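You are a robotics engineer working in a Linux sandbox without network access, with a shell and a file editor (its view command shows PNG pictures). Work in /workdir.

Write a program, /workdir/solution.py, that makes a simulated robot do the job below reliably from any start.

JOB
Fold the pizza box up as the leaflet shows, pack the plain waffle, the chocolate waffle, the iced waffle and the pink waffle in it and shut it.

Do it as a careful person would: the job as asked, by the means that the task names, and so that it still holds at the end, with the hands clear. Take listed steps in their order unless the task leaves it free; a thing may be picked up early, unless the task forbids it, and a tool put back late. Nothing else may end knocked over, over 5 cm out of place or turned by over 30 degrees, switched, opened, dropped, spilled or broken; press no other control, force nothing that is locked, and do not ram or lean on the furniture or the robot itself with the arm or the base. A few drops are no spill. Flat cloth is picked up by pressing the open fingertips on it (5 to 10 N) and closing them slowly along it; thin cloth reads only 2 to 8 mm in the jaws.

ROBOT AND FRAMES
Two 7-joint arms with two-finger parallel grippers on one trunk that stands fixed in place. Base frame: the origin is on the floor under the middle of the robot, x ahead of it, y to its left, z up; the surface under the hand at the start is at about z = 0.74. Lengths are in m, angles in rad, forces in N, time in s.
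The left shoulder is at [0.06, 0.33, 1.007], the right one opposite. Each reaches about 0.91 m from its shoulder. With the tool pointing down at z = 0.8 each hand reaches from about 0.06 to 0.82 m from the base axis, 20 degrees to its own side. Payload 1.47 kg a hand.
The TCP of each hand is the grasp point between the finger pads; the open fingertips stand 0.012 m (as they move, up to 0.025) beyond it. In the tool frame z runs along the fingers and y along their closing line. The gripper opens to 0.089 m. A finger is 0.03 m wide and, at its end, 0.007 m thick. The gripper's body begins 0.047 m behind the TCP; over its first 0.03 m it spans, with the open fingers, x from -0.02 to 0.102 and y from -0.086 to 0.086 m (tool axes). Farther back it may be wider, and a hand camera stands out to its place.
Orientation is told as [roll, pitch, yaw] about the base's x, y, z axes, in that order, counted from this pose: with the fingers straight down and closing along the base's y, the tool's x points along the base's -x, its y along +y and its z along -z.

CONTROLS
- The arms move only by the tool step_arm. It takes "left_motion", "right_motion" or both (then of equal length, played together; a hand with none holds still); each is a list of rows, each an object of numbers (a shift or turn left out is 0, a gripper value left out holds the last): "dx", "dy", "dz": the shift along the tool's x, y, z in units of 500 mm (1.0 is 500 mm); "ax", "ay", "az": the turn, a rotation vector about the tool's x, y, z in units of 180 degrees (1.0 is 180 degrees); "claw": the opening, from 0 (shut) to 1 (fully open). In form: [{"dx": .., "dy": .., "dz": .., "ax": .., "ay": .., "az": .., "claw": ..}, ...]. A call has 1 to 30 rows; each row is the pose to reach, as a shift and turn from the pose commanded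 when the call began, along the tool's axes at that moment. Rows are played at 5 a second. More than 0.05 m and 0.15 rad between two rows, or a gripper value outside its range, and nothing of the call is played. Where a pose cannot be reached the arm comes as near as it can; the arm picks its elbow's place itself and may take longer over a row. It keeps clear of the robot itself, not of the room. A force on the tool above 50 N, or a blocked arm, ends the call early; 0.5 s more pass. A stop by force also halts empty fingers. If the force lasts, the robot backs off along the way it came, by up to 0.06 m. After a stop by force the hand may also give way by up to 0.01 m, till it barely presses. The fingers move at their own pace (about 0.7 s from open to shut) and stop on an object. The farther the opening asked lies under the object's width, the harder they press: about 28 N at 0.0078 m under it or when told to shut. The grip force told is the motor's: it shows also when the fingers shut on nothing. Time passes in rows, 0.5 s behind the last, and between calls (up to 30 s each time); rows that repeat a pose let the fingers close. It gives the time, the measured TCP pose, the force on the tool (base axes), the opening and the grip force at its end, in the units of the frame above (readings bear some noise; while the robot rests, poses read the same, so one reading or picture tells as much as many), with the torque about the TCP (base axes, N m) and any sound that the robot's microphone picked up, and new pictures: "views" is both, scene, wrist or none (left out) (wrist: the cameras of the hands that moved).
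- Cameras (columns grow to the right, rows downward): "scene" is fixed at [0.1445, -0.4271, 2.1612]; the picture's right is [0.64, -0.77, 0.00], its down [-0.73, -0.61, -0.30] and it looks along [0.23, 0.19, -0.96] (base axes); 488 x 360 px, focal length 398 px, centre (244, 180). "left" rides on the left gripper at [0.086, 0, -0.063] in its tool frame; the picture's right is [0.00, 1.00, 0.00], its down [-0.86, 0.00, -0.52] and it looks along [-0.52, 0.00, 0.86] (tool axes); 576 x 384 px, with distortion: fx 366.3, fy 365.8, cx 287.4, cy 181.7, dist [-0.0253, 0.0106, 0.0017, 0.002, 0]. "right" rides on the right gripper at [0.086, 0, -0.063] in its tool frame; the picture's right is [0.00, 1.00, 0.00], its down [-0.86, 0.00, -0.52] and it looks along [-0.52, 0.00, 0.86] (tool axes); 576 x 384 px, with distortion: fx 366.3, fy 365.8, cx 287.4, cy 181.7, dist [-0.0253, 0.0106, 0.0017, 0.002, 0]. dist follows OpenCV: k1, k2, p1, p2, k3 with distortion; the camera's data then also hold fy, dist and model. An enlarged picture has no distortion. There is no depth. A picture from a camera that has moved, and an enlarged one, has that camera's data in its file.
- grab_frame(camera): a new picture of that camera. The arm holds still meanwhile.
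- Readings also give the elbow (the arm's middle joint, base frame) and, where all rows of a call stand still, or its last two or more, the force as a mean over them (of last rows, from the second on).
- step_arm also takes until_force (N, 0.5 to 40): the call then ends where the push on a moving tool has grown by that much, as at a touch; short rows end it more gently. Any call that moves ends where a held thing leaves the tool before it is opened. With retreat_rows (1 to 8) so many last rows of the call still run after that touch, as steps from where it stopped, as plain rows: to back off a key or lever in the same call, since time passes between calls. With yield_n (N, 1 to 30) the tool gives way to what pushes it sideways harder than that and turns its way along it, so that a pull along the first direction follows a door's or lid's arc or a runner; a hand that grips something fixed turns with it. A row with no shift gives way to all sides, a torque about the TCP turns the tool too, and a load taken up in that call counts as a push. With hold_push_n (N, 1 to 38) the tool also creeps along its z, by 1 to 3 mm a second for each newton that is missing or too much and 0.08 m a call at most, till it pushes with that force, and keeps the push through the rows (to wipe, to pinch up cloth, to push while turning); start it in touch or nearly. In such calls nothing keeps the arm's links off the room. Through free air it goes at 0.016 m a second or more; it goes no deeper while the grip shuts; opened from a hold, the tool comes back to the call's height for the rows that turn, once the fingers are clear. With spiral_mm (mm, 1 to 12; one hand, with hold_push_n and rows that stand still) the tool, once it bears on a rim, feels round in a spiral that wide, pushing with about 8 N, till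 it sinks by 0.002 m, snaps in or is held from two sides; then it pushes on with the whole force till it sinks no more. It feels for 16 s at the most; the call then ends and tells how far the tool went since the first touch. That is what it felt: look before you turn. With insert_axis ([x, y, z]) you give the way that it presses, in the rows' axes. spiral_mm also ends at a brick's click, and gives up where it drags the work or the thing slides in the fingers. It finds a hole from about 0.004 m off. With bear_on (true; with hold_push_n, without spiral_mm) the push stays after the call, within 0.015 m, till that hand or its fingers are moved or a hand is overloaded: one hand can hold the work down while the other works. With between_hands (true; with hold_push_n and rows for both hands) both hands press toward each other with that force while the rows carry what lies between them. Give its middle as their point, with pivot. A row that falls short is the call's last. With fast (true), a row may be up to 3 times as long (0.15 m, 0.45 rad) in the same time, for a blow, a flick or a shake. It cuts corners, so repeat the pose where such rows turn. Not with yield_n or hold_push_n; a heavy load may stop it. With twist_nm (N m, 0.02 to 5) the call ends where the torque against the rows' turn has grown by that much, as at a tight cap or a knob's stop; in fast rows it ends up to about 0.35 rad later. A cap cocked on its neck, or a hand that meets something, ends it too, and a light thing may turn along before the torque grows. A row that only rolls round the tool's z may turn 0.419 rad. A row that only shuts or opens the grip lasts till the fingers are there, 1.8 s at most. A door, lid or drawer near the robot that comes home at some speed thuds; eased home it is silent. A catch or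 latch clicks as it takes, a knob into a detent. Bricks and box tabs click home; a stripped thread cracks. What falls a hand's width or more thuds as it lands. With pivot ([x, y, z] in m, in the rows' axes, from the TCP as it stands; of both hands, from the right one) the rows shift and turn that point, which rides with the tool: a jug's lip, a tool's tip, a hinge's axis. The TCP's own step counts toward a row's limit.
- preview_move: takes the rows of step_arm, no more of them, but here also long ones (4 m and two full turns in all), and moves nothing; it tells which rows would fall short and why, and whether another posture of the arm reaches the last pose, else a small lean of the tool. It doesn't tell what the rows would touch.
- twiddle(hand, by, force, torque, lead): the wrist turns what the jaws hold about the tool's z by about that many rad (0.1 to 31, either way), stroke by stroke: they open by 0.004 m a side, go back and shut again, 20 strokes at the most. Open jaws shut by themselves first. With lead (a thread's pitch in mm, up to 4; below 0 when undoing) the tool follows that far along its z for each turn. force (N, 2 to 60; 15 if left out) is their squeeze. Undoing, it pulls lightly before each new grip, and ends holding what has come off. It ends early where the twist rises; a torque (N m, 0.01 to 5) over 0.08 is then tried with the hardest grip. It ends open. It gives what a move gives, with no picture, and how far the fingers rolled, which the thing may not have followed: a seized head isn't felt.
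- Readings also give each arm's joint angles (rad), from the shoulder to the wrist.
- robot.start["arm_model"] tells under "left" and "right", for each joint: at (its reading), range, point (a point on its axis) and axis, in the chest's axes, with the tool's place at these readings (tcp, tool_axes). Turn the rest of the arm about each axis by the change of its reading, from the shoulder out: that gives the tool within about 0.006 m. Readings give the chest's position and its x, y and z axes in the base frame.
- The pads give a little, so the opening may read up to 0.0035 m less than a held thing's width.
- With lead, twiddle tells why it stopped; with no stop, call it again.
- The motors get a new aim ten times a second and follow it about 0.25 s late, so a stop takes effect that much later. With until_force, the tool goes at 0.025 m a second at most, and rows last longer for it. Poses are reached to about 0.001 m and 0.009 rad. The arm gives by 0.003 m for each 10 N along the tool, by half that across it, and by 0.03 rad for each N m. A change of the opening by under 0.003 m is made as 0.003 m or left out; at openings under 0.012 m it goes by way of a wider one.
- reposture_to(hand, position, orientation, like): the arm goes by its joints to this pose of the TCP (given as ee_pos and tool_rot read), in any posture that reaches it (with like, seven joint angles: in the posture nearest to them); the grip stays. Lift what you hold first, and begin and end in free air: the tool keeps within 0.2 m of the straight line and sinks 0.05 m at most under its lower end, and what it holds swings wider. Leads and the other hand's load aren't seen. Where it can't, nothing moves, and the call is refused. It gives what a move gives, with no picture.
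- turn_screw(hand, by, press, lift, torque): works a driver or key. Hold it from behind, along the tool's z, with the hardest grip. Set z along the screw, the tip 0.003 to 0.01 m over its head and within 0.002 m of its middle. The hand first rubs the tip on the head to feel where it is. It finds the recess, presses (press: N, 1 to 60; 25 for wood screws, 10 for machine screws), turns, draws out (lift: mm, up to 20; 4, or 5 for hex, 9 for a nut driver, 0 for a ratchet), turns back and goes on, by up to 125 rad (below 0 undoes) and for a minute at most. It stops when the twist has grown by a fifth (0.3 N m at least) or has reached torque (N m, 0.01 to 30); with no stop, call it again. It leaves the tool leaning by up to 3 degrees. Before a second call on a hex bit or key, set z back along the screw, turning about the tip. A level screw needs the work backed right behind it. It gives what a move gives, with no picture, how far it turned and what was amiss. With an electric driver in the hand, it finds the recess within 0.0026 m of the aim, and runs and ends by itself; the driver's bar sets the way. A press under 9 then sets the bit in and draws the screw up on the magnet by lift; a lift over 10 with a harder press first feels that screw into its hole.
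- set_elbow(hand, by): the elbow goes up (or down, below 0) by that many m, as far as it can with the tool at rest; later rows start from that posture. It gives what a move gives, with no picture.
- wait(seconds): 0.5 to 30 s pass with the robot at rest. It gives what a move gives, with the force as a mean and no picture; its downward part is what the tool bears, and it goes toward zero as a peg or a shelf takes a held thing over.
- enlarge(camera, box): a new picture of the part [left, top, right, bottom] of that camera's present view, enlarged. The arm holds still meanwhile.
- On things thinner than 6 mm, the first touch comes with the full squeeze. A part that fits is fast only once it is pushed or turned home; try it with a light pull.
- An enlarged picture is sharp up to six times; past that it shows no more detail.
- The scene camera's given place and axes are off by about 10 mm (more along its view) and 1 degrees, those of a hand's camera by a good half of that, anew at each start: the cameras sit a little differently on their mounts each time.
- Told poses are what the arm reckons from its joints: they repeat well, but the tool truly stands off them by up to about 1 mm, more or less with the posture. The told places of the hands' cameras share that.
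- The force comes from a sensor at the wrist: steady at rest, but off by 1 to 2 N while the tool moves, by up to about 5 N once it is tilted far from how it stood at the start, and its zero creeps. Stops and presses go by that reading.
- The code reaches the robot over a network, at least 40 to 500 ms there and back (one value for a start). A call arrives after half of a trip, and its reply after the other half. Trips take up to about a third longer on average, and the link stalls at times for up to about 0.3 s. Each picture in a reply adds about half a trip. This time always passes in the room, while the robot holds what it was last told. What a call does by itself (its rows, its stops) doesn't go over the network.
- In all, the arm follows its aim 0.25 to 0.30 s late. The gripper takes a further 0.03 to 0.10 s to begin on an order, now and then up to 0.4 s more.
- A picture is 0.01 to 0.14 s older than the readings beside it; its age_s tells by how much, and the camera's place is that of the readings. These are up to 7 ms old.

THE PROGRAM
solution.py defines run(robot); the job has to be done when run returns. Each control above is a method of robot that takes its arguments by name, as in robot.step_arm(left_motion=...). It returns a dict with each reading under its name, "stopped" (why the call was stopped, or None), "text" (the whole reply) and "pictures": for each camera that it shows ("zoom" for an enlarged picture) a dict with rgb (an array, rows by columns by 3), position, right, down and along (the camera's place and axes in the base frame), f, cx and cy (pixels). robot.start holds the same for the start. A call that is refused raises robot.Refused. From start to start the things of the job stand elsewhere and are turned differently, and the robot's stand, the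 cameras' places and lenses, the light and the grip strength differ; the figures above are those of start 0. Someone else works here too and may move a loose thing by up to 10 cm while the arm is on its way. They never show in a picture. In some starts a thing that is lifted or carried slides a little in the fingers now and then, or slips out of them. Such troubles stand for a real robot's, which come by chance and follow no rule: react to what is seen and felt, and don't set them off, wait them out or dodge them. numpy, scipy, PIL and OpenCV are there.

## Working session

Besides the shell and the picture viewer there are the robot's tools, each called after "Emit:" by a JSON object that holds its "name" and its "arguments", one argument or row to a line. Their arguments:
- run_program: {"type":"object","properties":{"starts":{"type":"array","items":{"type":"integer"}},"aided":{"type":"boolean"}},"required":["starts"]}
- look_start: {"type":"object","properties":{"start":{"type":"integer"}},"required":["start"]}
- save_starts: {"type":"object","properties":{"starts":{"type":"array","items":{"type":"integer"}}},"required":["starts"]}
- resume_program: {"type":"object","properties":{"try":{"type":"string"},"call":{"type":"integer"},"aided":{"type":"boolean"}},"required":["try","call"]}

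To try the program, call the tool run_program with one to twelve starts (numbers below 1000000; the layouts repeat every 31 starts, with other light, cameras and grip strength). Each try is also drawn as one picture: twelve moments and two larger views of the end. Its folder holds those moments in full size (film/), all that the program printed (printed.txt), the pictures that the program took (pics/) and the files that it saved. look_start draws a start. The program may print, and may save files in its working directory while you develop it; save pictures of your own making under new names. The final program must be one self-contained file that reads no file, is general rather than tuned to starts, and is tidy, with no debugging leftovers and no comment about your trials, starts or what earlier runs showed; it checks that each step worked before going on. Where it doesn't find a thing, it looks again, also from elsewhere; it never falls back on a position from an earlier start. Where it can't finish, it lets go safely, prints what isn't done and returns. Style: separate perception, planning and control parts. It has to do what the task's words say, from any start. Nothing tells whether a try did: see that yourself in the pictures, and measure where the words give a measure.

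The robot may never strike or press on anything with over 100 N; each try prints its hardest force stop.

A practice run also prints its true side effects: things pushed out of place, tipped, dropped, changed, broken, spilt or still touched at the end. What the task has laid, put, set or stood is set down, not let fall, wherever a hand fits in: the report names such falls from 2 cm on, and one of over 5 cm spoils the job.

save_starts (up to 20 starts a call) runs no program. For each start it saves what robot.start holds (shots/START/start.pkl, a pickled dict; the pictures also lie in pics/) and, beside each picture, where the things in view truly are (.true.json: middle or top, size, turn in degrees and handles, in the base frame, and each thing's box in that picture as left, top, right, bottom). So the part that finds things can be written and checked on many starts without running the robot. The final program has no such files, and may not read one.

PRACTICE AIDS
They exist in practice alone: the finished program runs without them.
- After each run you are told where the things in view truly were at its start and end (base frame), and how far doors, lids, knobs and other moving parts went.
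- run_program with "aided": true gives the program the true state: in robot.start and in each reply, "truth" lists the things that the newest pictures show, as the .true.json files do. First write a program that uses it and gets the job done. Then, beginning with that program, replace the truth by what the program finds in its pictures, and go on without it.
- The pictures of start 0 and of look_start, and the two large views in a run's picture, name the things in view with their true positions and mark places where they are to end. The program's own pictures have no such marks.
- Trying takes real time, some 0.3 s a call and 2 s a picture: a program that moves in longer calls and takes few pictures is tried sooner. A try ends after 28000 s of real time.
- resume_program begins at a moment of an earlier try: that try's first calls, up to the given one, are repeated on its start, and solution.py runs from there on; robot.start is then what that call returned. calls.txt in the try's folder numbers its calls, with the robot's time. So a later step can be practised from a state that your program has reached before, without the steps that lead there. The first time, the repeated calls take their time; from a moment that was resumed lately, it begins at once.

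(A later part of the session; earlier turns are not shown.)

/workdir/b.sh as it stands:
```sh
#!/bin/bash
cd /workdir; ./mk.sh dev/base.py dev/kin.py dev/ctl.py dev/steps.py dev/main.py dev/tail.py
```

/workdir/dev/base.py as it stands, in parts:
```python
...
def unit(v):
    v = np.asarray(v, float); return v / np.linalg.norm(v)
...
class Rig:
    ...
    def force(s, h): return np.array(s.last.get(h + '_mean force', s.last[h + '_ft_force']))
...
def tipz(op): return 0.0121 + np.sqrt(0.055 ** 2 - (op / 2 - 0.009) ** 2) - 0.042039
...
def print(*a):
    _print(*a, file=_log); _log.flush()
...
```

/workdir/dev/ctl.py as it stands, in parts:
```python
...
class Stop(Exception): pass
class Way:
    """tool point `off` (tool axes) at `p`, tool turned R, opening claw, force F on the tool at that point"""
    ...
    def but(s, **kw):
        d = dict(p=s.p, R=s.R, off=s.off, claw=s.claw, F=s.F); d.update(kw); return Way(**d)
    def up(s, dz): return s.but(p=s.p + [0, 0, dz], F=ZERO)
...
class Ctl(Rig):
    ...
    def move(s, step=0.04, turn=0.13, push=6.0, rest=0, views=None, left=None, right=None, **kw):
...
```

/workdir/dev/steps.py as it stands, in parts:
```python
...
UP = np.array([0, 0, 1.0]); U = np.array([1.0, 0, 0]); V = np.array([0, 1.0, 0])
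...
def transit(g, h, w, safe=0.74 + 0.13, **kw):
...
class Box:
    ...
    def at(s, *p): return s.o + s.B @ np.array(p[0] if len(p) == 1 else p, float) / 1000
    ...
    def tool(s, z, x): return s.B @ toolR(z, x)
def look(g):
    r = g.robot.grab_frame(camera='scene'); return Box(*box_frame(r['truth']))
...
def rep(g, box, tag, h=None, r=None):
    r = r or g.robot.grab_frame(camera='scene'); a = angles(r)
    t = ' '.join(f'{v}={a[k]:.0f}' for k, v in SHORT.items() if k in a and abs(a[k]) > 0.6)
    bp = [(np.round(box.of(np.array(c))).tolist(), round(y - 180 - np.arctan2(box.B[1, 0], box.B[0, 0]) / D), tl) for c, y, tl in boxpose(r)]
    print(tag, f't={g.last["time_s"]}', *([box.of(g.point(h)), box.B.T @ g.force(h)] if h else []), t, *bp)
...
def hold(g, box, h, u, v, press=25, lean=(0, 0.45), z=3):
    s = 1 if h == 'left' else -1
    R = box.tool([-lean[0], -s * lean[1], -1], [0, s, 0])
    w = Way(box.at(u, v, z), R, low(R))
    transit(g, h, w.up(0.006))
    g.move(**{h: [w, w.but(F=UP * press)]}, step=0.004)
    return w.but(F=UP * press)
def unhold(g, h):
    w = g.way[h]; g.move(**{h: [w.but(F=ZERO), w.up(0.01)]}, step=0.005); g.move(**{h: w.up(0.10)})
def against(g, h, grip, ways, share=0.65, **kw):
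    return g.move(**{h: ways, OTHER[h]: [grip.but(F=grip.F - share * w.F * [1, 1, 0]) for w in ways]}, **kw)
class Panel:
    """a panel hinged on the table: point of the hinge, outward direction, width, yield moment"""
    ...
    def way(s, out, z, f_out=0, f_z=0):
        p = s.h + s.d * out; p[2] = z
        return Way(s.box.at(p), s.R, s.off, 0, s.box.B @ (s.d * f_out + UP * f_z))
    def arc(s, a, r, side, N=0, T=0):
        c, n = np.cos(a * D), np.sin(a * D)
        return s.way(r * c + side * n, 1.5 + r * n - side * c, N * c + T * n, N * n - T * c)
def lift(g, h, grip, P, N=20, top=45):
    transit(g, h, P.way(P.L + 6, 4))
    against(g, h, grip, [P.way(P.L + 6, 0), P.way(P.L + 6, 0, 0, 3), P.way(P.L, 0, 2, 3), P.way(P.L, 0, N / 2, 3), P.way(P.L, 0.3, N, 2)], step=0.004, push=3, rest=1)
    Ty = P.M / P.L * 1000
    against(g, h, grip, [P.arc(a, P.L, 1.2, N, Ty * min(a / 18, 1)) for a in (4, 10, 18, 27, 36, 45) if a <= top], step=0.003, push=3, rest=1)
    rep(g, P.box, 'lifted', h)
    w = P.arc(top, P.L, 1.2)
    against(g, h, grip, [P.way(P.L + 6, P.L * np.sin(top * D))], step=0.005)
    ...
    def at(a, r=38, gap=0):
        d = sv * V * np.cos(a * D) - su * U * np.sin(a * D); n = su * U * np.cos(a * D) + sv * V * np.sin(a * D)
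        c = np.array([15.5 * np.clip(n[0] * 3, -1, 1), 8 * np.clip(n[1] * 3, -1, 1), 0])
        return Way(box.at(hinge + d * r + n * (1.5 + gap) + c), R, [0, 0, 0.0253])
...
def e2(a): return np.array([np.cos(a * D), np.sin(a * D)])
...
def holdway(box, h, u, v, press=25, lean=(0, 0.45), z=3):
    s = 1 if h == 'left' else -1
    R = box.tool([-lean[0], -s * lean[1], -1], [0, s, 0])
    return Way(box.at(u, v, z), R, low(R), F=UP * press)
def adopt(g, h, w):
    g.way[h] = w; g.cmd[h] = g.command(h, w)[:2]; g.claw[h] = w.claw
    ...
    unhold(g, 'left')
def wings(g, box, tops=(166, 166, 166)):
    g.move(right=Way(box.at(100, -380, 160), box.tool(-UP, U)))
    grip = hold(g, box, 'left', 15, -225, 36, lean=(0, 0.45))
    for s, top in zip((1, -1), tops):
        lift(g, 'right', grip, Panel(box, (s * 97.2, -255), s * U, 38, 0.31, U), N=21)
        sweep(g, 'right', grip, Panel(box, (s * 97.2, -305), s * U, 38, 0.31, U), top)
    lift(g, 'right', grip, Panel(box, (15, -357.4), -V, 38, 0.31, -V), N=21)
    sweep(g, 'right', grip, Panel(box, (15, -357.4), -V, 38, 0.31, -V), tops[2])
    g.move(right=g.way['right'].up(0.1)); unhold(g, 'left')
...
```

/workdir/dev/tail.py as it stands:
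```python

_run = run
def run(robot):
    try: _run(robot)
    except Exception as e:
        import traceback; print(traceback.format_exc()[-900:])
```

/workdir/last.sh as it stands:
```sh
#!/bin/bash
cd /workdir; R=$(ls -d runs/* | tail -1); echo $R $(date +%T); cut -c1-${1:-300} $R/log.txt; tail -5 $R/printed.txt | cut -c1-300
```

```bash
cd /workdir; grep -n "drag" -r runs/042_start21/*.py runs/042_start21/* 2>/dev/null | head -5; ls runs/042_start21
python3 - <<'EOF'
import re
s=open('dev/steps.py').read()
s=s[:s.index('def wings(')]
s+='''
def drag(g, box, h, at, by):
    w = hold(g, box, h, *at, 10, lean=(0, 0.2))
    g.move(**{h: w.but(p=w.p + box.B @ np.r_[by, 0] / 1000, F=w.F - 3.5 * box.B @ unit(np.r_[by, 0]))}, step=0.01, rest=1); unhold(g, h)
def sweep(g, h, grip, P, top=140):
    transit(g, h, P.way(P.L + 6, 3), safe=0)
    ways = [P.way(P.L - 2, 3)]
    for a in (30, 45, 60, 75):
        c, n = np.cos(a * D), np.sin(a * D)
        if a <= top: ways.append(P.way(P.L * c + 1.5 * n, max(3, P.L * (n - 0.3)), 0.8 * P.M / P.L * 1000))
    def on(a, load=1):
        r = P.L * np.interp(a, [90, 120], [0.68, 0.88])
        return P.arc(a, r, 1.5, 0, load * np.interp(a, [135, 140, 146, 155], [0.2, 0.4, 0.8, 1.1]) / r * 1000)
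    ways += [on(a) for a in (90, 105, 120, 135, 140, 146, 155, top) if 90 <= a <= top]
    against(g, h, grip, ways, step=0.006, rest=2)
    rep(g, P.box, 'swept', h)
    against(g, h, grip, [on(a, 0) for a in (140, 120, 105, 90) if a < top] + [P.way(P.L + 6, 26)], step=0.012)
    rep(g, P.box, 'left', h)
def flap(g, box):
    g.move(right=Way(box.at(100, -380, 160), box.tool(-UP, U)))
    grip = hold(g, box, 'left', 15, -225, 27, lean=(0, 0.45))
    P = Panel(box, (15, -357.4), -V, 38, 0.31, -V)
    lift(g, 'right', grip, P, N=19); sweep(g, 'right', grip, P, 76)
    g.move(right=g.way['right'].up(0.06)); unhold(g, 'left')
def wings(g, box, grip):
    for s in (1, -1):
        lift(g, 'right', grip, Panel(box, (s * 97.2, -255), s * U, 38, 0.31, s * U), N=19)
        sweep(g, 'right', grip, Panel(box, (s * 97.2, -285), s * U, 38, 0.31, s * U), 172)
    g.move(right=g.way['right'].up(0.1)); unhold(g, 'left')
def lidpt(b, l, r, side=1.5):
    return np.array([-106.6, 1.5]) + 48 * e2(180 - b) + r * e2(180 - b - l) + side * e2(270 - b - l)
def raise_lid(g, box):
    grip = hold(g, box, 'left', 0, 50, 20); h = 'right'
    def W(b, l, claw=0, back=0, F=0, lean=None):
        R = box.tool([0, -np.tan((-20 + 0.68 * (b + l) if lean is None else lean) * D), -1], U)
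        return Way(box.at(0, *lidpt(b, l, 202.8, 0)), R, [0, 0, 0.034 + back], claw, box.B @ np.r_[0, -F * e2(180 - b - l)])
    def go(ways, tag, step=0.015):
        against(g, h, grip, ways, step=step, rest=1); rep(g, box, tag, h)
    transit(g, h, W(0, 0, 0.55, 0.04))
    go([W(0, 0, 0.55), W(0, 0), W(0, 0)], 'grip')
    go([W(b, l, F=2) for b, l in ((4, 3), (10, 7), (20, 8), (30, 7))], 'up')
    go([W(b, l, F=1) for b, l in ((45, 5), (60, 5), (75, 5), (92, 5))], 'up')
    go([W(b, 0) for b in (75, 60, 45, 30, 15)] + [W(0, 0, lean=-5), W(0, 0, lean=8)], 'back', 0.025)
    unhold(g, 'left'); grip = hold(g, box, 'left', 15, -225, 27, lean=(0, 0.45))
    go([W(0, 0, 0.5, lean=0), W(0, 0, 0.55, lean=0), W(0, 0, 0.55, 0.06, lean=0)], 'open')
    return grip
def shut(g, box):
    h = 'right'
    def W(p, F=(0, 0), lean=0, s=-1, op=0):
        return Way(box.at(0, *p), box.tool([0, -np.tan(lean * D), -1], U), [0, s * 0.0063, 0.0253], 0, box.B @ [0, F[0], F[1]])
    def go(ways, tag, step=0.012, h=h):
        g.move(**{h: ways}, step=step, rest=1); rep(g, box, tag, h)
    transit(g, 'left', W((108.5, 25), lean=25, s=1))
    transit(g, h, W((-385, 50), lean=-60), safe=0.74 + 0.22)
    go([W((-315, 50), lean=-60)] + [W(lidpt(b, 3, 180), lean=-60) for b in (22, 35)], 'under')
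    go([W(lidpt(b, l, 180), lean=lean) for b, l, lean in ((50, 4, -50), (65, 6, -35), (80, 8, -20))], 'a')
    go([W(lidpt(b, l, r), 1.5 * e2(180 - l), lean=lean) for b, l, r, lean in ((91, 12, 175, -10), (91, 25, 160, -10))], 'a')
    for l, r in ((35, 145), (45, 130), (55, 120), (65, 110), (72, 110)):
        go([W(lidpt(91, l, r), 1 * e2(min(180 - l + 15, 180)), -10)], f'shut {l}', 0.008)
        if np.linalg.norm(g.force(h)) > 9: raise Stop()
    go([W(lidpt(90, 50, 110), lean=-10), W((-90, 160), lean=-25), W((-150, 100), lean=-40), W((-135, 35), lean=-40), W((-108.1, 35), lean=-40)], 'behind', 0.02)
    print('CALL', g.n)
def tuck(g, box):
    h = 'left'
    def W(a, r, depth=20, F=0):
        R = box.tool([0, -np.tan((21 - a) * D), -1], U)
        return Way(box.at(0, *lidpt(90, 90 - a, r, -depth)), R, [0, -0.030, tipz(0.06)], 60 / 88.8, box.B @ np.r_[0, F * e2(a)])
    def go(ways, tag, step=0.012):
        g.move(left=ways, right=[g.way['right'].but(F=-0.8 * w.F * [1, 1, 0]) for w in ways], step=step, rest=1); rep(g, box, tag, h)
    g.move(left=Way(box.at(0, 150, 60), g.way[h].R, g.way[h].off))
    transit(g, h, W(45, 235), safe=0.74 + 0.2)
    go([W(a, 232) for a in (35, 25, 15)], 'down')
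    go([W(14, 215, F=1)], 'push', 0.005); go([W(14, 206, F=4)], 'push', 0.003); go([W(14, 200, F=6)], 'push', 0.003)
    go([W(11, 200, F=6)], 'in', 0.003); go([W(8, 200, F=5)], 'in', 0.003)
    g.move(left=g.way['left'], right=g.way['right'], views='both')
    go([W(8, 210)], 'let', 0.003)
    go([W(14, 215)], 'let', 0.005)
    g.last = g.robot.wait(seconds=3); rep(g, box, 'waited')
    def T(z, F=0): return Way(box.at(0, 75, z), box.tool(-UP, U), [0, 0, 0.0253], 0, UP * F)
    go([W(25, 215), T(130)], 'over', 0.02)
    for z, F in ((80, 0), (65, 1), (55, 2), (51, 2), (49, 3)): go([T(z, F)], 'press', 0.005)
    go([T(130)], 'off')
    g.move(right=[g.way['right'].but(p=box.at(0, -140, 35)), g.way['right'].but(p=box.at(0, -180, 150))])
    for k in range(3): g.last = g.robot.wait(seconds=10); rep(g, box, 'waited')
'''
open('dev/steps.py','w').write(s)
EOF
cat > dev/main.py <<'EOF'

def run(robot):
    g = Ctl(robot); box = look(g)
    drag(g, box, 'left', (0, 0), (0, 90)); box = look(g)
    flap(g, box); box = look(g); print('CALL', g.n)
    grip = raise_lid(g, box); box = look(g); print('CALL', g.n)
    wings(g, box, grip); box = look(g); print('CALL', g.n)
    shut(g, box); tuck(g, box)
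EOF
./b.sh
```

```text
calls.txt
film
film.png
log.txt
pics
printed.txt
rec.pkl
solution.py
```

Emit:
{"name": "resume_program", "arguments": {
  "try": "041_start21",
  "call": 137,
  "aided": true
}}

```text
start 21: the program ran to its end; ended at 382 s after 54 calls; force stops 0; side effects: picnic lid is still touched; picture: runs/054_start21/film.png
truly, at the start (base frame, m): pizza box middle [0.503, -0.113, 0.741], turned 180.0 degrees; plain waffle middle [0.554, 0.261, 0.757], turned 6.0 degrees; pizza box inside top [0.503, -0.115, 0.743], turned 180.0 degrees; chocolate waffle middle [0.466, 0.256, 0.757], turned 1.0 degrees; iced waffle middle [0.547, 0.386, 0.757], turned -1.0 degrees; pink waffle middle [0.459, 0.381, 0.757], turned 5.0 degrees; pizza box right front ear middle [0.378, 0.02, 0.741], turned to -0.0 degrees (shut 90.0, open 0.0); waffle board middle [0.506, 0.321, 0.744], turned 3.0 degrees; pizza box right side middle [0.378, -0.113, 0.741], turned to 0.0 degrees (shut 90.0, open 0.0); pizza box front wall middle [0.503, 0.018, 0.741], turned to -0.0 degrees (shut 90.0, open 0.0); pizza box wall top middle [0.503, 0.045, 0.741], turned to 0.0 degrees (shut 90.0, open 0.0); pizza box inner wall middle [0.503, 0.072, 0.741], turned to 0.0 degrees (shut 90.0, open 0.0); pizza box right back ear middle [0.378, -0.243, 0.741], turned to 0.0 degrees (shut 90.0, open 0.0); pizza box back wall middle [0.503, -0.244, 0.741], turned to -0.0 degrees (shut 90.0, open 0.0); pizza box left front ear middle [0.629, 0.02, 0.741], turned to -0.0 degrees (shut 90.0, open 0.0); pizza box left side middle [0.629, -0.113, 0.741], turned to 0.0 degrees (shut 90.0, open 0.0)
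truly, at the end (base frame, m): pizza box middle [0.502, -0.008, 0.742], turned 180.0 degrees; plain waffle middle [0.554, 0.261, 0.757], turned 6.0 degrees; pizza box inside top [0.502, -0.01, 0.743], turned 180.0 degrees; chocolate waffle middle [0.466, 0.256, 0.757], turned 1.0 degrees; iced waffle middle [0.547, 0.386, 0.757], turned -1.0 degrees; pink waffle middle [0.459, 0.381, 0.757], turned 5.0 degrees; pizza box lid middle [0.502, -0.264, 0.741], turned to 0.0 degrees (shut 90.0, open 0.0); pizza box left lid wing middle [0.596, -0.268, 0.76], turned to 96.4 degrees (shut 90.0, open 0.0); pizza box back wall middle [0.502, -0.139, 0.741], turned to -0.0 degrees (shut 90.0, open 0.0); pizza box right lid wing middle [0.386, -0.268, 0.742], turned to 0.1 degrees (shut 90.0, open 0.0); pizza box left back ear middle [0.576, -0.111, 0.766], turned to 91.1 degrees (shut 90.0, open 0.0); pizza box lid flap middle [0.501, -0.377, 0.758], turned to 56.7 degrees (shut 90.0, open 0.0); pizza box right back ear middle [0.427, -0.111, 0.766], turned to 90.4 degrees (shut 90.0, open 0.0); pizza box left side middle [0.604, -0.008, 0.766], turned to 89.9 degrees (shut 90.0, open 0.0); pizza box right side middle [0.401, -0.008, 0.766], turned to 89.9 degrees (shut 90.0, open 0.0); pizza box inner wall middle [0.502, 0.091, 0.765], turned to 84.4 degrees (shut 90.0, open 0.0)
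truly, parts that move: pizza box right front ear turns from 90 (shut) to 0 (open) degrees: -0 at the start, -0 to -0 on the way, -0 at the end; pizza box right side turns from 90 (shut) to 0 (open) degrees: 0 at the start, 0 to 89.9 on the way, 89.9 at the end; pizza box front wall turns from 90 (shut) to 0 (open) degrees: -0 at the start, -0 to 89.4 on the way, 89.4 at the end; pizza box wall top turns from 90 (shut) to 0 (open) degrees: 0 at the start, 0 to 94.8 on the way, 94.8 at the end; pizza box inner wall turns from 90 (shut) to 0 (open) degrees: 0 at the start, 0 to 84.4 on the way, 84.4 at the end; pizza box right back ear turns from 90 (shut) to 0 (open) degrees: 0 at the start, 0 to 90.5 on the way, 90.4 at the end; pizza box back wall turns from 90 (shut) to 0 (open) degrees: -0 at the start, -0 to 85 on the way, -0 at the end; pizza box left front ear turns from 90 (shut) to 0 (open) degrees: -0 at the start, -0 to -0 on the way, -0 at the end
```

```bash
cd /workdir; ./last.sh 200 | sed 's/LS=90 RS=90//; s/WT=95 IW=84//'
```

```text
runs/054_start21 00:07:36
lifted t=299.6 [  15.7 -382.4   30.7] [ -2.3 -16.6  12.8]  LB=91 RB=90 IW=84 FL=51 ([-1.0, 1.0, 2.0], 0, 0)
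swept t=306.2 [  16.3 -365.4   26.5] [ 0.1 -3.9  1.1]  LB=91 RB=90 IW=84 FL=79 ([-1.0, 1.0, 2.0], 0, 0)
left t=308.1 [  16.  -400.7   26.4] [-0.1  0.4 -0.2]  LB=91 RB=90 IW=84 FL=40 ([-1.0, 1.0, 2.0], 0, 0)
CALL 18
grip t=326.5 [   1.9 -358.4    3.7] [ 0.2 -2.2  2.5]  LB=91 FW=89  FL=70 ([0.0, 0.0, 1.0], 0, 0)
up t=330.3 [   0.4 -310.3  148.3] [ 0.8  2.2 -2.2]  LB=91 RB=90 FW=89  LID=13 FL=57 ([0.0, 0.0, 1.0], 0, 0)
up t=336.0 [ -0.4 -80.5 252.3] [ 4.5 -0.5  1. ]  LB=91 RB=90 FW=89  BW=85 LID=13 FL=38 ([-1.0, 0.0, 1.0], -1, 0)
back t=341.5 [   1.9 -356.7    3.9] [-1.5 -0.8  5.9]  LB=91 RB=90 FW=89  ([0.0, 1.0, 1.0], -360, 0)
open t=353.3 [   1.  -357.9    2.5] [ 0.  -0.1  0. ]  LB=91 RB=90 IW=84 FL=57 ([0.0, 1.0, 2.0], -360, 0)
CALL 30
lifted t=363.3 [ 124.4 -254.5   28.5] [17.3 -0.5  9.2]  LB=91 RB=90 IW=84 LW=46 FL=57 ([0.0, 0.0, 2.0], 0, 0)
swept t=373.6 [  58.9 -284.7    6.7] [-3.7 -0.4 34. ]  LB=91 RB=90  LW=172 ([0.0, 0.0, 2.0], 0, 0)
left t=377.4 [ 141.5 -283.7   26.9] [0.1 0.1 0. ]  LB=91 RB=90  LW=96 ([0.0, 0.0, 2.0], 0, 0)
  note: ['right hand out of reach, approached as far as the arm can: row 13 (row 13: the arm would meet the other arm; short by 0.012 m and 0.122 rad)']
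.31, s * U), N=19)
    ~~~~^^^^^^^^^^^^^^^^^^^^^^^^^^^^^^^^^^^^^^^^^^^^^^^^^^^^^^^^^^^^^^^^^^^^^^^^^^^^^^
  File "solution.py", line 281, in lift
    transit(g, h, P.way(P.L + 6, 4))
    ~~~~~~~^^^^^^^^^^^^^^^^^^^^^^^^^
  File "solution.py", line 242, in transit
    return g.move(**{h: ways + [w]}, **kw)
           ~~~~~~^^^^^^^^^^^^^^^^^^^^^^^^^
  File "solution.py", line 210, in move
    r = s.play(plans, views, **kw)
  File "solution.py", line 109, in _play2
    r = _play(s, plans, views, **kw)
  File "solution.py", line 47, in play
    r = s.last = s.robot.step_arm(**args, **kw); s.n += 1
                 ~~~~~~~~~~~~~~~~^^^^^^^^^^^^^^
           ~~~~~~~~~~~~^^
Refused: row 1 steps farther than a row can; nothing moved
```

```bash
cd /workdir; tail -5 runs/054_start21/calls.txt | cut -c1-100; cat > dev/main.py <<'EOF'

def run(robot):
    g = Ctl(robot); box = look(g)
    grip = holdway(box, 'left', 15, -225, 27); adopt(g, 'left', grip)
    g.move(right=[g.way['right'].up(0.1), Way(box.at(100, -400, 120), box.tool(-UP, U))])
    transit(g, 'right', Way(box.at(-140, -380, 120), box.tool(-UP, -U)))
    s = -1
    lift(g, 'right', grip, Panel(box, (s * 97.2, -255), s * U, 38, 0.31, s * U), N=19)
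    sweep(g, 'right', grip, Panel(box, (s * 97.2, -285), s * U, 38, 0.31, s * U), 172)
    g.move(right=g.way['right'].up(0.1)); unhold(g, 'left')
    box = look(g); rep(g, box, 'free'); print('CALL', g.n)
    shut(g, box); tuck(g, box)
EOF
./b.sh
```

```text
186 373.6 s step_arm
187 373.9 s grab_frame
188 377.4 s step_arm
189 377.6 s grab_frame
190 381.1 s step_arm
```

Emit:
{"name": "resume_program", "arguments": {
  "try": "054_start21",
  "call": 189,
  "aided": true
}}

```text
start 21: the program ran to its end; ended at 551 s after 83 calls; force stops 0; side effects: none; picture: runs/055_start21/film.png
truly, at the start (base frame, m): pizza box middle [0.503, -0.113, 0.741], turned 180.0 degrees; plain waffle middle [0.554, 0.261, 0.757], turned 6.0 degrees; pizza box inside top [0.503, -0.115, 0.743], turned 180.0 degrees; chocolate waffle middle [0.466, 0.256, 0.757], turned 1.0 degrees; iced waffle middle [0.547, 0.386, 0.757], turned -1.0 degrees; pink waffle middle [0.459, 0.381, 0.757], turned 5.0 degrees; pizza box right front ear middle [0.378, 0.02, 0.741], turned to -0.0 degrees (shut 90.0, open 0.0); waffle board middle [0.506, 0.321, 0.744], turned 3.0 degrees; pizza box right side middle [0.378, -0.113, 0.741], turned to 0.0 degrees (shut 90.0, open 0.0); pizza box front wall middle [0.503, 0.018, 0.741], turned to -0.0 degrees (shut 90.0, open 0.0); pizza box wall top middle [0.503, 0.045, 0.741], turned to 0.0 degrees (shut 90.0, open 0.0); pizza box inner wall middle [0.503, 0.072, 0.741], turned to 0.0 degrees (shut 90.0, open 0.0); pizza box right back ear middle [0.378, -0.243, 0.741], turned to 0.0 degrees (shut 90.0, open 0.0); pizza box back wall middle [0.503, -0.244, 0.741], turned to -0.0 degrees (shut 90.0, open 0.0); pizza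 box left front ear middle [0.629, 0.02, 0.741], turned to -0.0 degrees (shut 90.0, open 0.0); pizza box left side middle [0.629, -0.113, 0.741], turned to 0.0 degrees (shut 90.0, open 0.0)
truly, at the end (base frame, m): pizza box middle [0.505, -0.01, 0.741], turned -180.0 degrees; plain waffle middle [0.554, 0.261, 0.757], turned 6.0 degrees; pizza box inside top [0.505, -0.012, 0.743], turned -180.0 degrees; chocolate waffle middle [0.466, 0.256, 0.757], turned 1.0 degrees; iced waffle middle [0.547, 0.386, 0.757], turned -1.0 degrees; pink waffle middle [0.459, 0.381, 0.757], turned 5.0 degrees; pizza box wall top middle [0.505, 0.094, 0.789], turned to 93.6 degrees (shut 90.0, open 0.0); pizza box inner wall middle [0.505, 0.09, 0.766], turned to 85.5 degrees (shut 90.0, open 0.0); pizza box front wall middle [0.505, 0.097, 0.766], turned to 89.4 degrees (shut 90.0, open 0.0); pizza box right front ear middle [0.433, 0.093, 0.766], turned to 89.6 degrees (shut 90.0, open 0.0); pizza box lid middle [0.505, -0.266, 0.742], turned to -0.8 degrees (shut 90.0, open 0.0); pizza box back wall middle [0.505, -0.141, 0.742], turned to 0.8 degrees (shut 90.0, open 0.0); pizza box right side middle [0.404, -0.01, 0.766], turned to 89.9 degrees (shut 90.0, open 0.0); pizza box right lid wing middle [0.41, -0.27, 0.761], turned to 94.7 degrees (shut 90.0, open 0.0); pizza box left side middle [0.607, -0.01, 0.766], turned to 89.9 degrees (shut 90.0, open 0.0); pizza box right back ear middle [0.431, -0.113, 0.766], turned to 90.3 degrees (shut 90.0, open 0.0)
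truly, parts that move: pizza box right front ear turns from 90 (shut) to 0 (open) degrees: -0 at the start, -0 to 89.6 on the way, 89.6 at the end; pizza box right side turns from 90 (shut) to 0 (open) degrees: 0 at the start, 0 to 89.9 on the way, 89.9 at the end; pizza box front wall turns from 90 (shut) to 0 (open) degrees: -0 at the start, -0 to 89.5 on the way, 89.4 at the end; pizza box wall top turns from 90 (shut) to 0 (open) degrees: 0 at the start, 0 to 94.8 on the way, 93.6 at the end; pizza box inner wall turns from 90 (shut) to 0 (open) degrees: 0 at the start, 0 to 85.5 on the way, 85.5 at the end; pizza box right back ear turns from 90 (shut) to 0 (open) degrees: 0 at the start, 0 to 90.5 on the way, 90.3 at the end; pizza box back wall turns from 90 (shut) to 0 (open) degrees: -0 at the start, -0 to 85 on the way, 0.8 at the end; pizza box left front ear turns from 90 (shut) to 0 (open) degrees: -0 at the start, -0 to -0 on the way, -0 at the end
```

```bash
cd /workdir; ./last.sh 200 | sed 's/LS=90 RS=90//; s/WT=95 IW=84//'
```

```text
runs/055_start21 00:15:37
lifted t=409.5 [-117.8 -255.1   27.9] [-10.3  -0.1   4.5]  LB=91 RB=90 IW=84 LW=96 RW=56 FL=57 ([0.0, 0.0, 2.0], -360, 0)
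swept t=419.4 [ -62.7 -285.5    5.6] [-3.5 -1.9 25.6]  LB=91 RB=90 IW=84 LW=96 RW=172 FL=57 ([0.0, 0.0, 2.0], -360, 0)
left t=423.3 [-140.6 -284.5   26.3] [0.  0.  0.1]  LB=91 RB=90 IW=84 LW=96 RW=95 FL=57 ([0.0, 0.0, 2.0], -360, 0)
free t=428.6  LB=91 RB=90 WT=95 LW=96 RW=95 FL=57 ([0.0, 0.0, 1.0], -360, 0)
CALL 14
under t=447.0 [   0.5 -288.3  139.6] [ 0.2 -0.4  0.3]  FW=90 WT=94 IW=86 LW=96 RW=95 FL=57 ([3.0, -2.0, 1.0], -360, 0)
a t=452.0 [   0.6 -122.   228.8] [ 0.2 -0.2  0.2]  LB=91 RB=90 FW=90 WT=94 IW=86 RW=95 ([3.0, -2.0, 1.0], -360, 0)
a t=455.2 [  0.8 -35.7 193.4] [ 0.2 -0.1  0.2]  LB=91 RB=90 FW=90 WT=94 IW=86 RW=95 ([3.0, -2.0, 1.0], -360, 0)
shut 35 t=457.4 [  0.9 -21.1 167.7] [ 0.2 -0.   0.1]  LB=91 RB=90 FW=90 WT=94 IW=86 RW=95 ([3.0, -2.0, 1.0], -360, 0)
shut 45 t=459.5 [  1.  -12.6 140.5] [ 0.1 -0.1  0.4]  LB=91 RB=90 FW=90 WT=94 IW=86 RW=95 ([3.0, -2.0, 1.0], -360, 0)
shut 55 t=461.5 [  1.2  -6.4 117.5] [ 0.1 -0.   0.3]  LB=91 RB=90 FW=90 WT=94 IW=86 RW=95 ([3.0, -2.0, 1.0], -360, 0)
shut 65 t=463.4 [ 0.6 -5.3 94.7] [ 0.3 -0.1  0.2]  LB=91 RB=90 FW=90 WT=94 IW=86 RW=95 ([3.0, -2.0, 1.0], -360, 0)
shut 72 t=465.2 [ 0.9 -0.9 82.3] [ 0.2 -0.1  0.3]  LB=91 RB=90 FW=90 WT=94 IW=86 RW=95 ([3.0, -2.0, 1.0], -360, 0)
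behind t=470.4 [   0.8 -108.3   34.7] [ 0.2 -0.2  0.4]  LB=91 RB=90 FW=90 WT=94 IW=86 LW=96 RW=95 ([3.0, -2.0, 1.0], -360, 0)
CALL 26
down t=478.7 [  0.2 121.4  90.4] [ 0.2 -0.1  0.6]  LB=91 RB=90 FW=89 WT=94 IW=86 BW=1 LID=-1 LW=96 RW=95 ([3.0, -2.0, 1.0], -360, 0)
push t=480.8 [  0.  105.3  81.8] [ 0.2 -0.  -0.1]  LB=91 RB=90 FW=89 WT=94 IW=86 BW=1 LID=-1 LW=96 RW=95 ([3.0, -2.0, 1.0], -360, 0)
push t=482.9 [-0.1 94.2 80.1] [ 0.2 -0.1 -0.3]  LB=91 RB=90 FW=89 WT=94 IW=86 BW=1 LID=-1 LW=96 RW=95 ([3.0, -2.0, 1.0], -360, 0)
push t=484.7 [-0.3 86.6 78.6] [-0.2 -0.1 -0.1]  LB=91 RB=90 FW=89 WT=94 IW=86 BW=1 LID=-1 LW=96 RW=95 ([3.0, -2.0, 1.0], -360, 0)
in t=487.7 [-0.4 88.  68.5] [-0.1 -0.1 -0.1]  LB=91 RB=90 FW=89 WT=94 IW=86 BW=1 LID=-1 LW=96 RW=95 ([3.0, -2.0, 1.0], -360, 0)
in t=489.8 [ 0.1 89.7 58.2] [-0.2 -0.4 -0.1]  LB=91 RB=90 FW=89 WT=94 IW=86 BW=1 LID=-1 LW=96 RW=95 ([3.0, -2.0, 1.0], -360, 0)
let t=493.4 [  0.5 103.3  59.3] [ 0.1 -0.3  0.4]  RF=90 LB=91 RB=90 FW=89 WT=94 IW=86 BW=1 LID=-1 ([3.0, -2.0, 1.0], -360, 0)
let t=495.7 [  0.9 106.   82.1] [-0.1 -0.5 -0.1]  RF=90 LB=91 RB=90 FW=89 WT=94 IW=86 BW=1 LID=-1 ([3.0, -2.0, 1.0], -360, 0)
waited t=499.9  RF=90 LB=91 RB=90 FW=89 WT=94 IW=86 BW=1 LID=-1 ([3.0, -2.0, 1.0], -360, 0)
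over t=502.3 [  0.6  73.8 130.1] [ 0.2  0.2 -0.2] RS=90 RF=90 LB=91 RB=90 FW=89 WT=94 IW=86 BW=1 LID=-1 RW=95 ([3.0, -2.0, 1.0], -360, 0)
press t=505.7 [ 0.2 74.2 80. ] [ 0.5  0.5 -0.1]  RF=90 LB=91 RB=90 FW=89 WT=94 IW=86 BW=1 LID=-1 ([3.0, -2.0, 1.0], -360, 0)
press t=507.9 [-0.1 74.2 64.5] [-0.1  0.  -0.2]  RF=90 LB=91 RB=90 FW=89 WT=94 IW=86 BW=1 LID=-1 ([3.0, -2.0, 1.0], -360, 0)
press t=509.6 [-0.2 75.  53.8] [-0.5 -0.1  0. ]  RF=90 LB=91 RB=90 FW=89 WT=94 IW=86 BW=1 LID=-1 ([3.0, -2.0, 1.0], -360, 0)
press t=511.2 [ 0.1 74.6 50.5] [ 0.2 -0.2 -0.1]  RF=90 LB=91 RB=90 FW=89 WT=94 IW=86 BW=1 LID=-1 ([3.0, -2.0, 1.0], -360, 0)
press t=512.8 [ 0.3 74.5 47.4] [-0.1 -0.4  0.5]  RF=90 LB=91 RB=90 FW=89 WT=94 IW=86 BW=1 LID=-1 ([3.0, -2.0, 1.0], -360, 0)
off t=515.6 [  0.1  74.8 130.1] [ 0.5 -0.3 -0.1] RS=90 RF=90 LB=91 RB=90 FW=89 WT=94 IW=86 BW=1 LID=-1 RW=95 ([3.0, -2.0, 1.0], -360, 0)
waited t=528.5  RF=90 RB=90 FW=89 WT=94 IW=86 BW=1 LID=-1 RW=95 ([3.0, -2.0, 1.0], -360, 0)
waited t=539.6  RF=90 RB=90 FW=89 WT=94 IW=86 BW=1 LID=-1 RW=95 ([3.0, -2.0, 1.0], -360, 0)
waited t=550.8  RF=90 RB=90 FW=89 WT=94 IW=86 BW=1 LID=-1 RW=95 ([3.0, -2.0, 1.0], -360, 0)
```

```bash
cd /workdir; grep -n "428.6\|428\.\|429\." runs/055_start21/calls.txt | cut -c1-100; python3 - <<'EOF'
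s=open('dev/steps.py').read()
s=s.replace("def raise_lid(g, box):","def raise_lid(g, box, flat=True):")
s=s.replace("""    go([W(b, 0) for b in (75, 60, 45, 30, 15)]""","""    if not flat:
        go([W(b, 0) for b in (75, 60, 45, 35)], 'back', 0.025)
        go([W(35, 0, 0.5), W(35, 0, 0.55), W(35, 0, 0.55, 0.06)], 'open'); unhold(g, 'left'); rep(g, box, 'free'); return
    go([W(b, 0) for b in (75, 60, 45, 30, 15)]""")
s=s.replace("transit(g, 'left', W((108.5, 25), lean=25, s=1))","transit(g, 'left', W((115, 25), lean=25, s=1)); g.move(left=W((109, 25), lean=25, s=1))")
s=s.replace("""    go([W((-315, 50), lean=-60)] +""","""    go([W((-315, 50), lean=-60)] +""")
open('dev/steps.py','w').write(s)
EOF
cat > dev/main.py <<'EOF'

def run(robot):
    g = Ctl(robot); box = look(g)
    transit(g, 'right', Way(box.at(0, -400, 120), box.tool(-UP, U)))
    raise_lid(g, box, False); box = look(g); print('CALL', g.n)
    shut(g, box); tuck(g, box)
EOF
./b.sh
```

```text
207:207 428.6 s step_arm
208:208 428.8 s grab_frame
209:209 429.2 s grab_frame
```

Emit:
{"name": "resume_program", "arguments": {
  "try": "055_start21",
  "call": 209,
  "aided": true
}}

```text
start 21: the program ran to its end; ended at 585 s after 82 calls; force stops 0; side effects: none; picture: runs/056_start21/film.png
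truly, at the start (base frame, m): pizza box middle [0.503, -0.113, 0.741], turned 180.0 degrees; plain waffle middle [0.554, 0.261, 0.757], turned 6.0 degrees; pizza box inside top [0.503, -0.115, 0.743], turned 180.0 degrees; chocolate waffle middle [0.466, 0.256, 0.757], turned 1.0 degrees; iced waffle middle [0.547, 0.386, 0.757], turned -1.0 degrees; pink waffle middle [0.459, 0.381, 0.757], turned 5.0 degrees; pizza box right front ear middle [0.378, 0.02, 0.741], turned to -0.0 degrees (shut 90.0, open 0.0); waffle board middle [0.506, 0.321, 0.744], turned 3.0 degrees; pizza box right side middle [0.378, -0.113, 0.741], turned to 0.0 degrees (shut 90.0, open 0.0); pizza box front wall middle [0.503, 0.018, 0.741], turned to -0.0 degrees (shut 90.0, open 0.0); pizza box wall top middle [0.503, 0.045, 0.741], turned to 0.0 degrees (shut 90.0, open 0.0); pizza box inner wall middle [0.503, 0.072, 0.741], turned to 0.0 degrees (shut 90.0, open 0.0); pizza box right back ear middle [0.378, -0.243, 0.741], turned to 0.0 degrees (shut 90.0, open 0.0); pizza box back wall middle [0.503, -0.244, 0.741], turned to -0.0 degrees (shut 90.0, open 0.0); pizza box left front ear middle [0.629, 0.02, 0.741], turned to -0.0 degrees (shut 90.0, open 0.0); pizza box left side middle [0.629, -0.113, 0.741], turned to 0.0 degrees (shut 90.0, open 0.0)
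truly, at the end (base frame, m): pizza box middle [0.505, 0.026, 0.741], turned 179.0 degrees; plain waffle middle [0.554, 0.261, 0.757], turned 6.0 degrees; pizza box inside top [0.505, 0.024, 0.743], turned 179.0 degrees; iced waffle middle [0.547, 0.386, 0.757], turned -1.0 degrees; pink waffle middle [0.459, 0.381, 0.757], turned 5.0 degrees; pizza box lid middle [0.503, -0.119, 0.879], turned to 38.8 degrees (shut 90.0, open 0.0); pizza box lid flap middle [0.503, -0.14, 0.992], turned to -49.4 degrees (shut 90.0, open 0.0); pizza box wall top middle [0.506, 0.129, 0.789], turned to 94.6 degrees (shut 90.0, open 0.0); pizza box inner wall middle [0.506, 0.125, 0.765], turned to 84.6 degrees (shut 90.0, open 0.0); pizza box left lid wing middle [0.598, -0.102, 0.883], turned to 96.1 degrees (shut 90.0, open 0.0); pizza box front wall middle [0.506, 0.133, 0.766], turned to 89.4 degrees (shut 90.0, open 0.0); pizza box right lid wing middle [0.408, -0.099, 0.883], turned to 94.1 degrees (shut 90.0, open 0.0); pizza box right side middle [0.403, 0.027, 0.766], turned to 89.9 degrees (shut 90.0, open 0.0); pizza box left side middle [0.606, 0.024, 0.766], turned to 90.0 degrees (shut 90.0, open 0.0); pizza box back wall middle [0.503, -0.097, 0.759], turned to 47.9 degrees (shut 90.0, open 0.0); pizza box left back ear middle [0.578, -0.078, 0.765], turned to 91.1 degrees (shut 90.0, open 0.0)
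truly, parts that move: pizza box right front ear turns from 90 (shut) to 0 (open) degrees: -0 at the start, -0 to -0 on the way, -0 at the end; pizza box right side turns from 90 (shut) to 0 (open) degrees: 0 at the start, 0 to 89.9 on the way, 89.9 at the end; pizza box front wall turns from 90 (shut) to 0 (open) degrees: -0 at the start, -0 to 89.4 on the way, 89.4 at the end; pizza box wall top turns from 90 (shut) to 0 (open) degrees: 0 at the start, 0 to 94.8 on the way, 94.6 at the end; pizza box inner wall turns from 90 (shut) to 0 (open) degrees: 0 at the start, 0 to 84.6 on the way, 84.6 at the end; pizza box right back ear turns from 90 (shut) to 0 (open) degrees: 0 at the start, 0 to 90.5 on the way, 90.5 at the end; pizza box back wall turns from 90 (shut) to 0 (open) degrees: -0 at the start, -0 to 90.5 on the way, 47.9 at the end; pizza box left front ear turns from 90 (shut) to 0 (open) degrees: -0 at the start, -0 to -0 on the way, -0 at the end
```

```bash
cd /workdir; ./last.sh 200 | sed 's/LS=90 //; s/RS=90 //; s/WT=95 IW=84//; s/LB=91 //; s/RB=90 //; s/FW=89 //'
```

```text
runs/056_start21 00:21:42
grip t=447.2 [  -0.4 -357.7    2.7] [-0.4 -2.5  0.3]  LW=96 RW=95 FL=70 ([0.0, 0.0, 1.0], -360, 0)
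up t=451.0 [  -0.8 -309.9  149. ] [-1.3 -0.3  0. ]  BW=32 LID=5 LW=96 RW=95 FL=59 ([0.0, 0.0, 1.0], -360, 0)
up t=457.3 [ -2.8 -79.3 250.9] [-0.8 -0.5 -0.9] BW=87 LID=12 LW=96 RW=95 FL=38 ([0.0, 0.0, 1.0], -360, 0)
back t=461.1 [   0.1 -311.6  146.1] [-0.3 -2.8  2.2]  BW=33 LID=2 LW=96 RW=95 FL=58 ([1.0, -0.0, 1.0], -359, 0)
open t=464.3 [  -1.2 -310.9  146.5] [ 0.2 -0.   0. ]  BW=28 LID=1 LW=96 RW=95 FL=57 ([1.0, -0.0, 1.0], -359, 0)
free t=468.0  BW=28 LID=1 LW=96 RW=95 FL=57 ([0.0, 0.0, 1.0], -359, 0)
CALL 11
under t=481.7 [  -1.5 -287.3  138.8] [-0.  -0.6  0.1]  BW=38 LID=1 LW=96 RW=95 FL=57 ([-0.0, -2.0, 2.0], -360, 0)
a t=486.7 [  -1.5 -121.2  228.9] [-0.  -0.3  0.2]  BW=80 LID=8 LW=96 RW=95 FL=57 ([-1.0, -2.0, 3.0], -361, 1)
a t=489.9 [ -1.7 -34.8 193.5] [ 0.2 -0.9  0.5]  BW=90 LID=27 LW=96 RW=95 FL=57 ([-1.0, -2.0, 2.0], -361, 0)
shut 35 t=492.1 [ -1.8 -20.4 167.4] [ 0.6 -1.   0.5]  BW=90 LID=36 LW=96 RW=95 FL=57 ([-1.0, -1.0, 2.0], -361, 0)
shut 45 t=494.3 [ -2.3 -12.  141.2] [-0.1 -0.4  1.1] WT=95 BW=90 LID=46 LW=96 RW=95 FL=57 ([-1.0, -2.0, 1.0], -361, 0)
shut 55 t=496.2 [ -2.1  -5.8 117.5] [ 0.4 -0.3  0.6] BW=90 LID=56 LW=96 RW=95 FL=57 ([-1.0, -2.0, 1.0], -361, 0)
shut 65 t=498.3 [-0.7 -5.6 98.7] [-1.1 -2.7  7.4] BW=88 LID=67 LW=96 RW=95 FL=43
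shut 72 t=500.1 [-1.6 -0.5 82.8] [ 0.5 -2.1  2.1] BW=86 LID=79 LW=96 RW=94 FL=-20
behind t=505.3 [   0.2 -107.2   39.3] [-1.7 -2.8  8.9] WT=95 IW=85 BW=90 LID=40 LW=96 RW=94 FL=-1 ([1.0, -0.0, 2.0], -360, 0)
CALL 23
down t=513.5 [ -0.6 123.   90.4] [ 0.1 -0.3  0. ] WT=95 IW=85 BW=54 LID=40 LW=96 RW=94 FL=-50 ([4.0, 29.0, 1.0], -2, 0)
push t=515.7 [ -0.9 105.8  82.4] [ 0.1 -0.1  0.1] IW=85 BW=54 LID=40 LW=96 RW=94 FL=-50 ([4.0, 29.0, 1.0], -2, 0)
push t=517.6 [-1.4 95.3 79.8] [ 0.2 -0.   0.5] BW=53 LID=40 LW=96 RW=94 FL=-49 ([4.0, 32.0, 1.0], -2, 0)
push t=519.4 [-1.5 88.1 78.6] [-0.3 -0.3  0.1] BW=52 LID=40 LW=96 RW=94 FL=-49 ([4.0, 33.0, 1.0], -2, 0)
in t=521.6 [-1.8 89.4 67.5] [-0.2  0.1  0. ] IW=85 BW=51 LID=40 LW=96 RW=94 FL=-49 ([4.0, 33.0, 1.0], -2, 0)
in t=523.8 [-1.5 90.8 57.5] [-0.5 -0.4 -0.3] WT=95 IW=85 BW=51 LID=39 LW=96 RW=94 FL=-49 ([4.0, 34.0, 1.0], -2, 0)
let t=527.4 [ -0.3 104.3  58.8] [ 0.1 -0.4 -0.2] WT=95 IW=85 BW=48 LID=39 LW=96 RW=94 ([4.0, 34.0, 1.0], -2, 0)
let t=529.7 [ -0.4 107.2  82. ] [ 0.1 -0.   0.1] WT=95 IW=85 BW=48 LID=39 LW=96 RW=94 ([4.0, 34.0, 1.0], -2, 0)
waited t=533.9 WT=95 IW=85 BW=48 LID=39 LW=96 RW=94 ([4.0, 34.0, 1.0], -2, 0)
over t=536.4 [ -0.2  75.  129.7] [ 0.2 -0.  -0.2] WT=95 IW=85 BW=48 LID=39 LW=96 RW=94 ([4.0, 34.0, 1.0], -2, 0)
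press t=539.8 [-0.2 75.3 79.7] [ 0.2 -0.1  0.1] WT=95 IW=85 BW=48 LID=39 LW=96 RW=94 ([4.0, 34.0, 1.0], -2, 0)
press t=541.7 [-0.8 75.4 64.4] [ 0.3 -0.3 -0.2] WT=95 IW=85 BW=48 LID=39 LW=96 RW=94 ([4.0, 34.0, 1.0], -2, 0)
press t=543.5 [-1.  75.8 53.9] [ 0.3 -0.   0.1] WT=95 IW=85 BW=48 LID=39 LW=96 RW=94 ([4.0, 34.0, 1.0], -2, 0)
press t=545.1 [-0.9 75.6 50.1] [0.3 0.2 0.1] WT=95 IW=85 BW=48 LID=39 LW=96 RW=94 ([4.0, 34.0, 1.0], -2, 0)
press t=546.7 [-1.2 75.5 47. ] [ 0.1 -0.4  0.5] WT=95 IW=85 BW=48 LID=39 LW=96 RW=94 ([4.0, 34.0, 1.0], -2, 0)
off t=549.5 [ -0.4  75.7 129.8] [ 0.8  0.3 -0.2] WT=95 IW=85 BW=48 LID=39 LW=96 RW=94 ([4.0, 34.0, 1.0], -2, 0)
waited t=562.4 WT=95 IW=85 BW=48 LID=39 LW=96 RW=94 FL=-49 ([4.0, 34.0, 1.0], -2, 0)
waited t=573.5 WT=95 IW=85 BW=48 LID=39 LW=96 RW=94 FL=-49 ([4.0, 34.0, 1.0], -2, 0)
waited t=584.7 WT=95 IW=85 BW=48 LID=39 LW=96 RW=94 FL=-49 ([4.0, 34.0, 1.0], -2, 0)
```

```bash
cd /workdir; cat tmp/ortho.py | head -50; python3 - <<'EOF'
import json,glob
for s in range(31):
    T={}
    for f in glob.glob(f'shots/{s}/pics/*.true.json'):
        d=json.load(open(f)); d=d if isinstance(d,list) else d.get('things',d)
        for t in d: T[t['name']]=t
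    b=T['pizza box']; w=T.get('waffle board'); l=T.get('pizza box leaflet')
    print(s,b['centre'][:2],round((b['yaw']-180+180)%360-180),b['size'][:2],'| board',w and (w['centre'][:2],w['yaw'],w['size'][:2]),'| leaf',l and (l['centre'],l.get('yaw'),l.get('size')))
EOF
```

```text
import pickle,json,numpy as np,cv2,sys
def proj(c,P):
    d=P-c['position']; z=d@c['along']; x=d@c['right']/z; y=d@c['down']/z
    if 'dist' in c and c['dist'] is not None:
        k1,k2,p1,p2,k3=c['dist']; r=x*x+y*y; f=1+k1*r+k2*r*r+k3*r**3
        x,y=x*f+2*p1*x*y+p2*(r+2*x*x),y*f+p1*(r+2*y*y)+2*p2*x*y
    return c['f']*x+c['cx'],c.get('fy',c['f'])*y+c['cy']
if __name__=='__main__':
  ims=[]
  for i in range(31):
    s=pickle.load(open(f'shots/{i}/start.pkl','rb')); c=s['pictures']['scene']
    X,Y=np.meshgrid(np.arange(1.15,0.2,-0.004),np.arange(0.6,-0.85,-0.004),indexing='ij')
    u,v=proj(c,np.dstack([X,Y,X*0+0.74]))
    im=cv2.remap(c['rgb'][:,:,::-1].copy(),u.astype('f4'),v.astype('f4'),cv2.INTER_LINEAR)
    for x in (0.4,0.6,0.8,1.0): cv2.line(im,(0,int((1.15-x)/.004)),(400,int((1.15-x)/.004)),(255,255,0),1)
    for y in (-0.4,0,0.4): cv2.line(im,(int((0.6-y)/.004),0),(int((0.6-y)/.004),400),(255,255,0),1)
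    cv2.putText(im,str(i),(5,25),0,0.8,(0,255,0),2); ims.append(im)
  ims+=[ims[0]*0]*4
  cv2.imwrite('tmp/a.png',np.vstack([np.hstack(ims[r*5:r*5+5]) for r in range(7)]))
0 [0.458, -0.267] -25 [0.203, 0.213] | board ([0.645, 0.16], 157.0, [0.185, 0.27]) | leaf None
1 [0.472, -0.236] 14 [0.203, 0.213] | board ([0.534, 0.154], 33.0, [0.185, 0.27]) | leaf None
2 [0.555, -0.076] -4 [0.203, 0.213] | board None | leaf None
3 [0.636, -0.312] 20 [0.203, 0.213] | board ([0.624, 0.114], 36.0, [0.185, 0.27]) | leaf None
4 [0.553, -0.24] -15 [0.203, 0.213] | board ([0.61, 0.181], -123.0, [0.185, 0.27]) | leaf None
5 [0.61, -0.138] -5 [0.203, 0.213] | board None | leaf None
6 [0.655, -0.243] -3 [0.203, 0.213] | board ([0.611, 0.111], -58.0, [0.185, 0.27]) | leaf None
7 [0.562, -0.055] -12 [0.203, 0.213] | board ([0.587, 0.36], 76.0, [0.185, 0.27]) | leaf None
8 [0.593, -0.136] -7 [0.203, 0.213] | board ([0.617, 0.183], -89.0, [0.185, 0.27]) | leaf None
9 [0.61, -0.249] 5 [0.203, 0.213] | board ([0.831, 0.109], -17.0, [0.185, 0.27]) | leaf None
10 [0.565, -0.108] 3 [0.203, 0.213] | board ([0.597, 0.272], 154.0, [0.185, 0.27]) | leaf None
11 [0.59, -0.181] 12 [0.203, 0.213] | board ([0.607, 0.228], 62.0, [0.185, 0.27]) | leaf None
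12 [0.578, -0.081] -13 [0.203, 0.213] | board ([0.525, 0.312], -161.0, [0.185, 0.27]) | leaf None
13 [0.59, -0.16] -25 [0.203, 0.213] | board None | leaf None
14 [0.574, -0.201] 7 [0.203, 0.213] | board None | leaf None
15 [0.642, -0.12] 4 [0.203, 0.213] | board ([0.658, 0.191], 91.0, [0.185, 0.27]) | leaf None
16 [0.557, -0.113] -14 [0.203, 0.213] | board ([0.713, 0.24], 80.0, [0.185, 0.27]) | leaf None
17 [0.42, -0.226] -21 [0.203, 0.213] | board ([0.629, 0.162], -85.0, [0.185, 0.27]) | leaf None
18 [0.653, -0.196] -14 [0.203, 0.213] | board ([0.566, 0.195], 16.0, [0.185, 0.27]) | leaf None
19 [0.563, -0.231] -13 [0.203, 0.213] | board ([0.701, 0.131], -171.0, [0.185, 0.27]) | leaf None
20 [0.45, -0.22] 2 [0.203, 0.213] | board ([0.665, 0.157], 126.0, [0.185, 0.27]) | leaf None
21 [0.503, -0.113] 0 [0.203, 0.213] | board ([0.506, 0.321], 3.0, [0.185, 0.27]) | leaf None
22 [0.625, -0.095] -5 [0.203, 0.213] | board ([0.662, 0.282], 66.0, [0.185, 0.27]) | leaf None
23 [0.487, -0.165] 22 [0.203, 0.213] | board ([0.493, 0.252], 176.0, [0.185, 0.27]) | leaf None
24 [0.559, -0.046] 3 [0.203, 0.213] | board ([0.593, 0.321], 84.0, [0.185, 0.27]) | leaf None
25 [0.639, -0.135] -16 [0.203, 0.213] | board ([0.624, 0.27], 159.0, [0.185, 0.27]) | leaf None
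26 [0.523, -0.247] 16 [0.203, 0.213] | board ([0.504, 0.152], -13.0, [0.185, 0.27]) | leaf None
27 [0.426, -0.229] 7 [0.203, 0.213] | board ([0.511, 0.13], 110.0, [0.185, 0.27]) | leaf None
28 [0.624, -0.274] 0 [0.203, 0.213] | board ([0.695, 0.139], -91.0, [0.185, 0.27]) | leaf None
29 [0.593, -0.23] -12 [0.203, 0.213] | board None | leaf None
30 [0.46, -0.209] 1 [0.203, 0.213] | board None | leaf None
```

```bash
cd /workdir; python3 tmp/ortho.py; python3 -c "
from PIL import Image; print(Image.open('tmp/a.png').size)"
```

```text
(1815, 1666)
```

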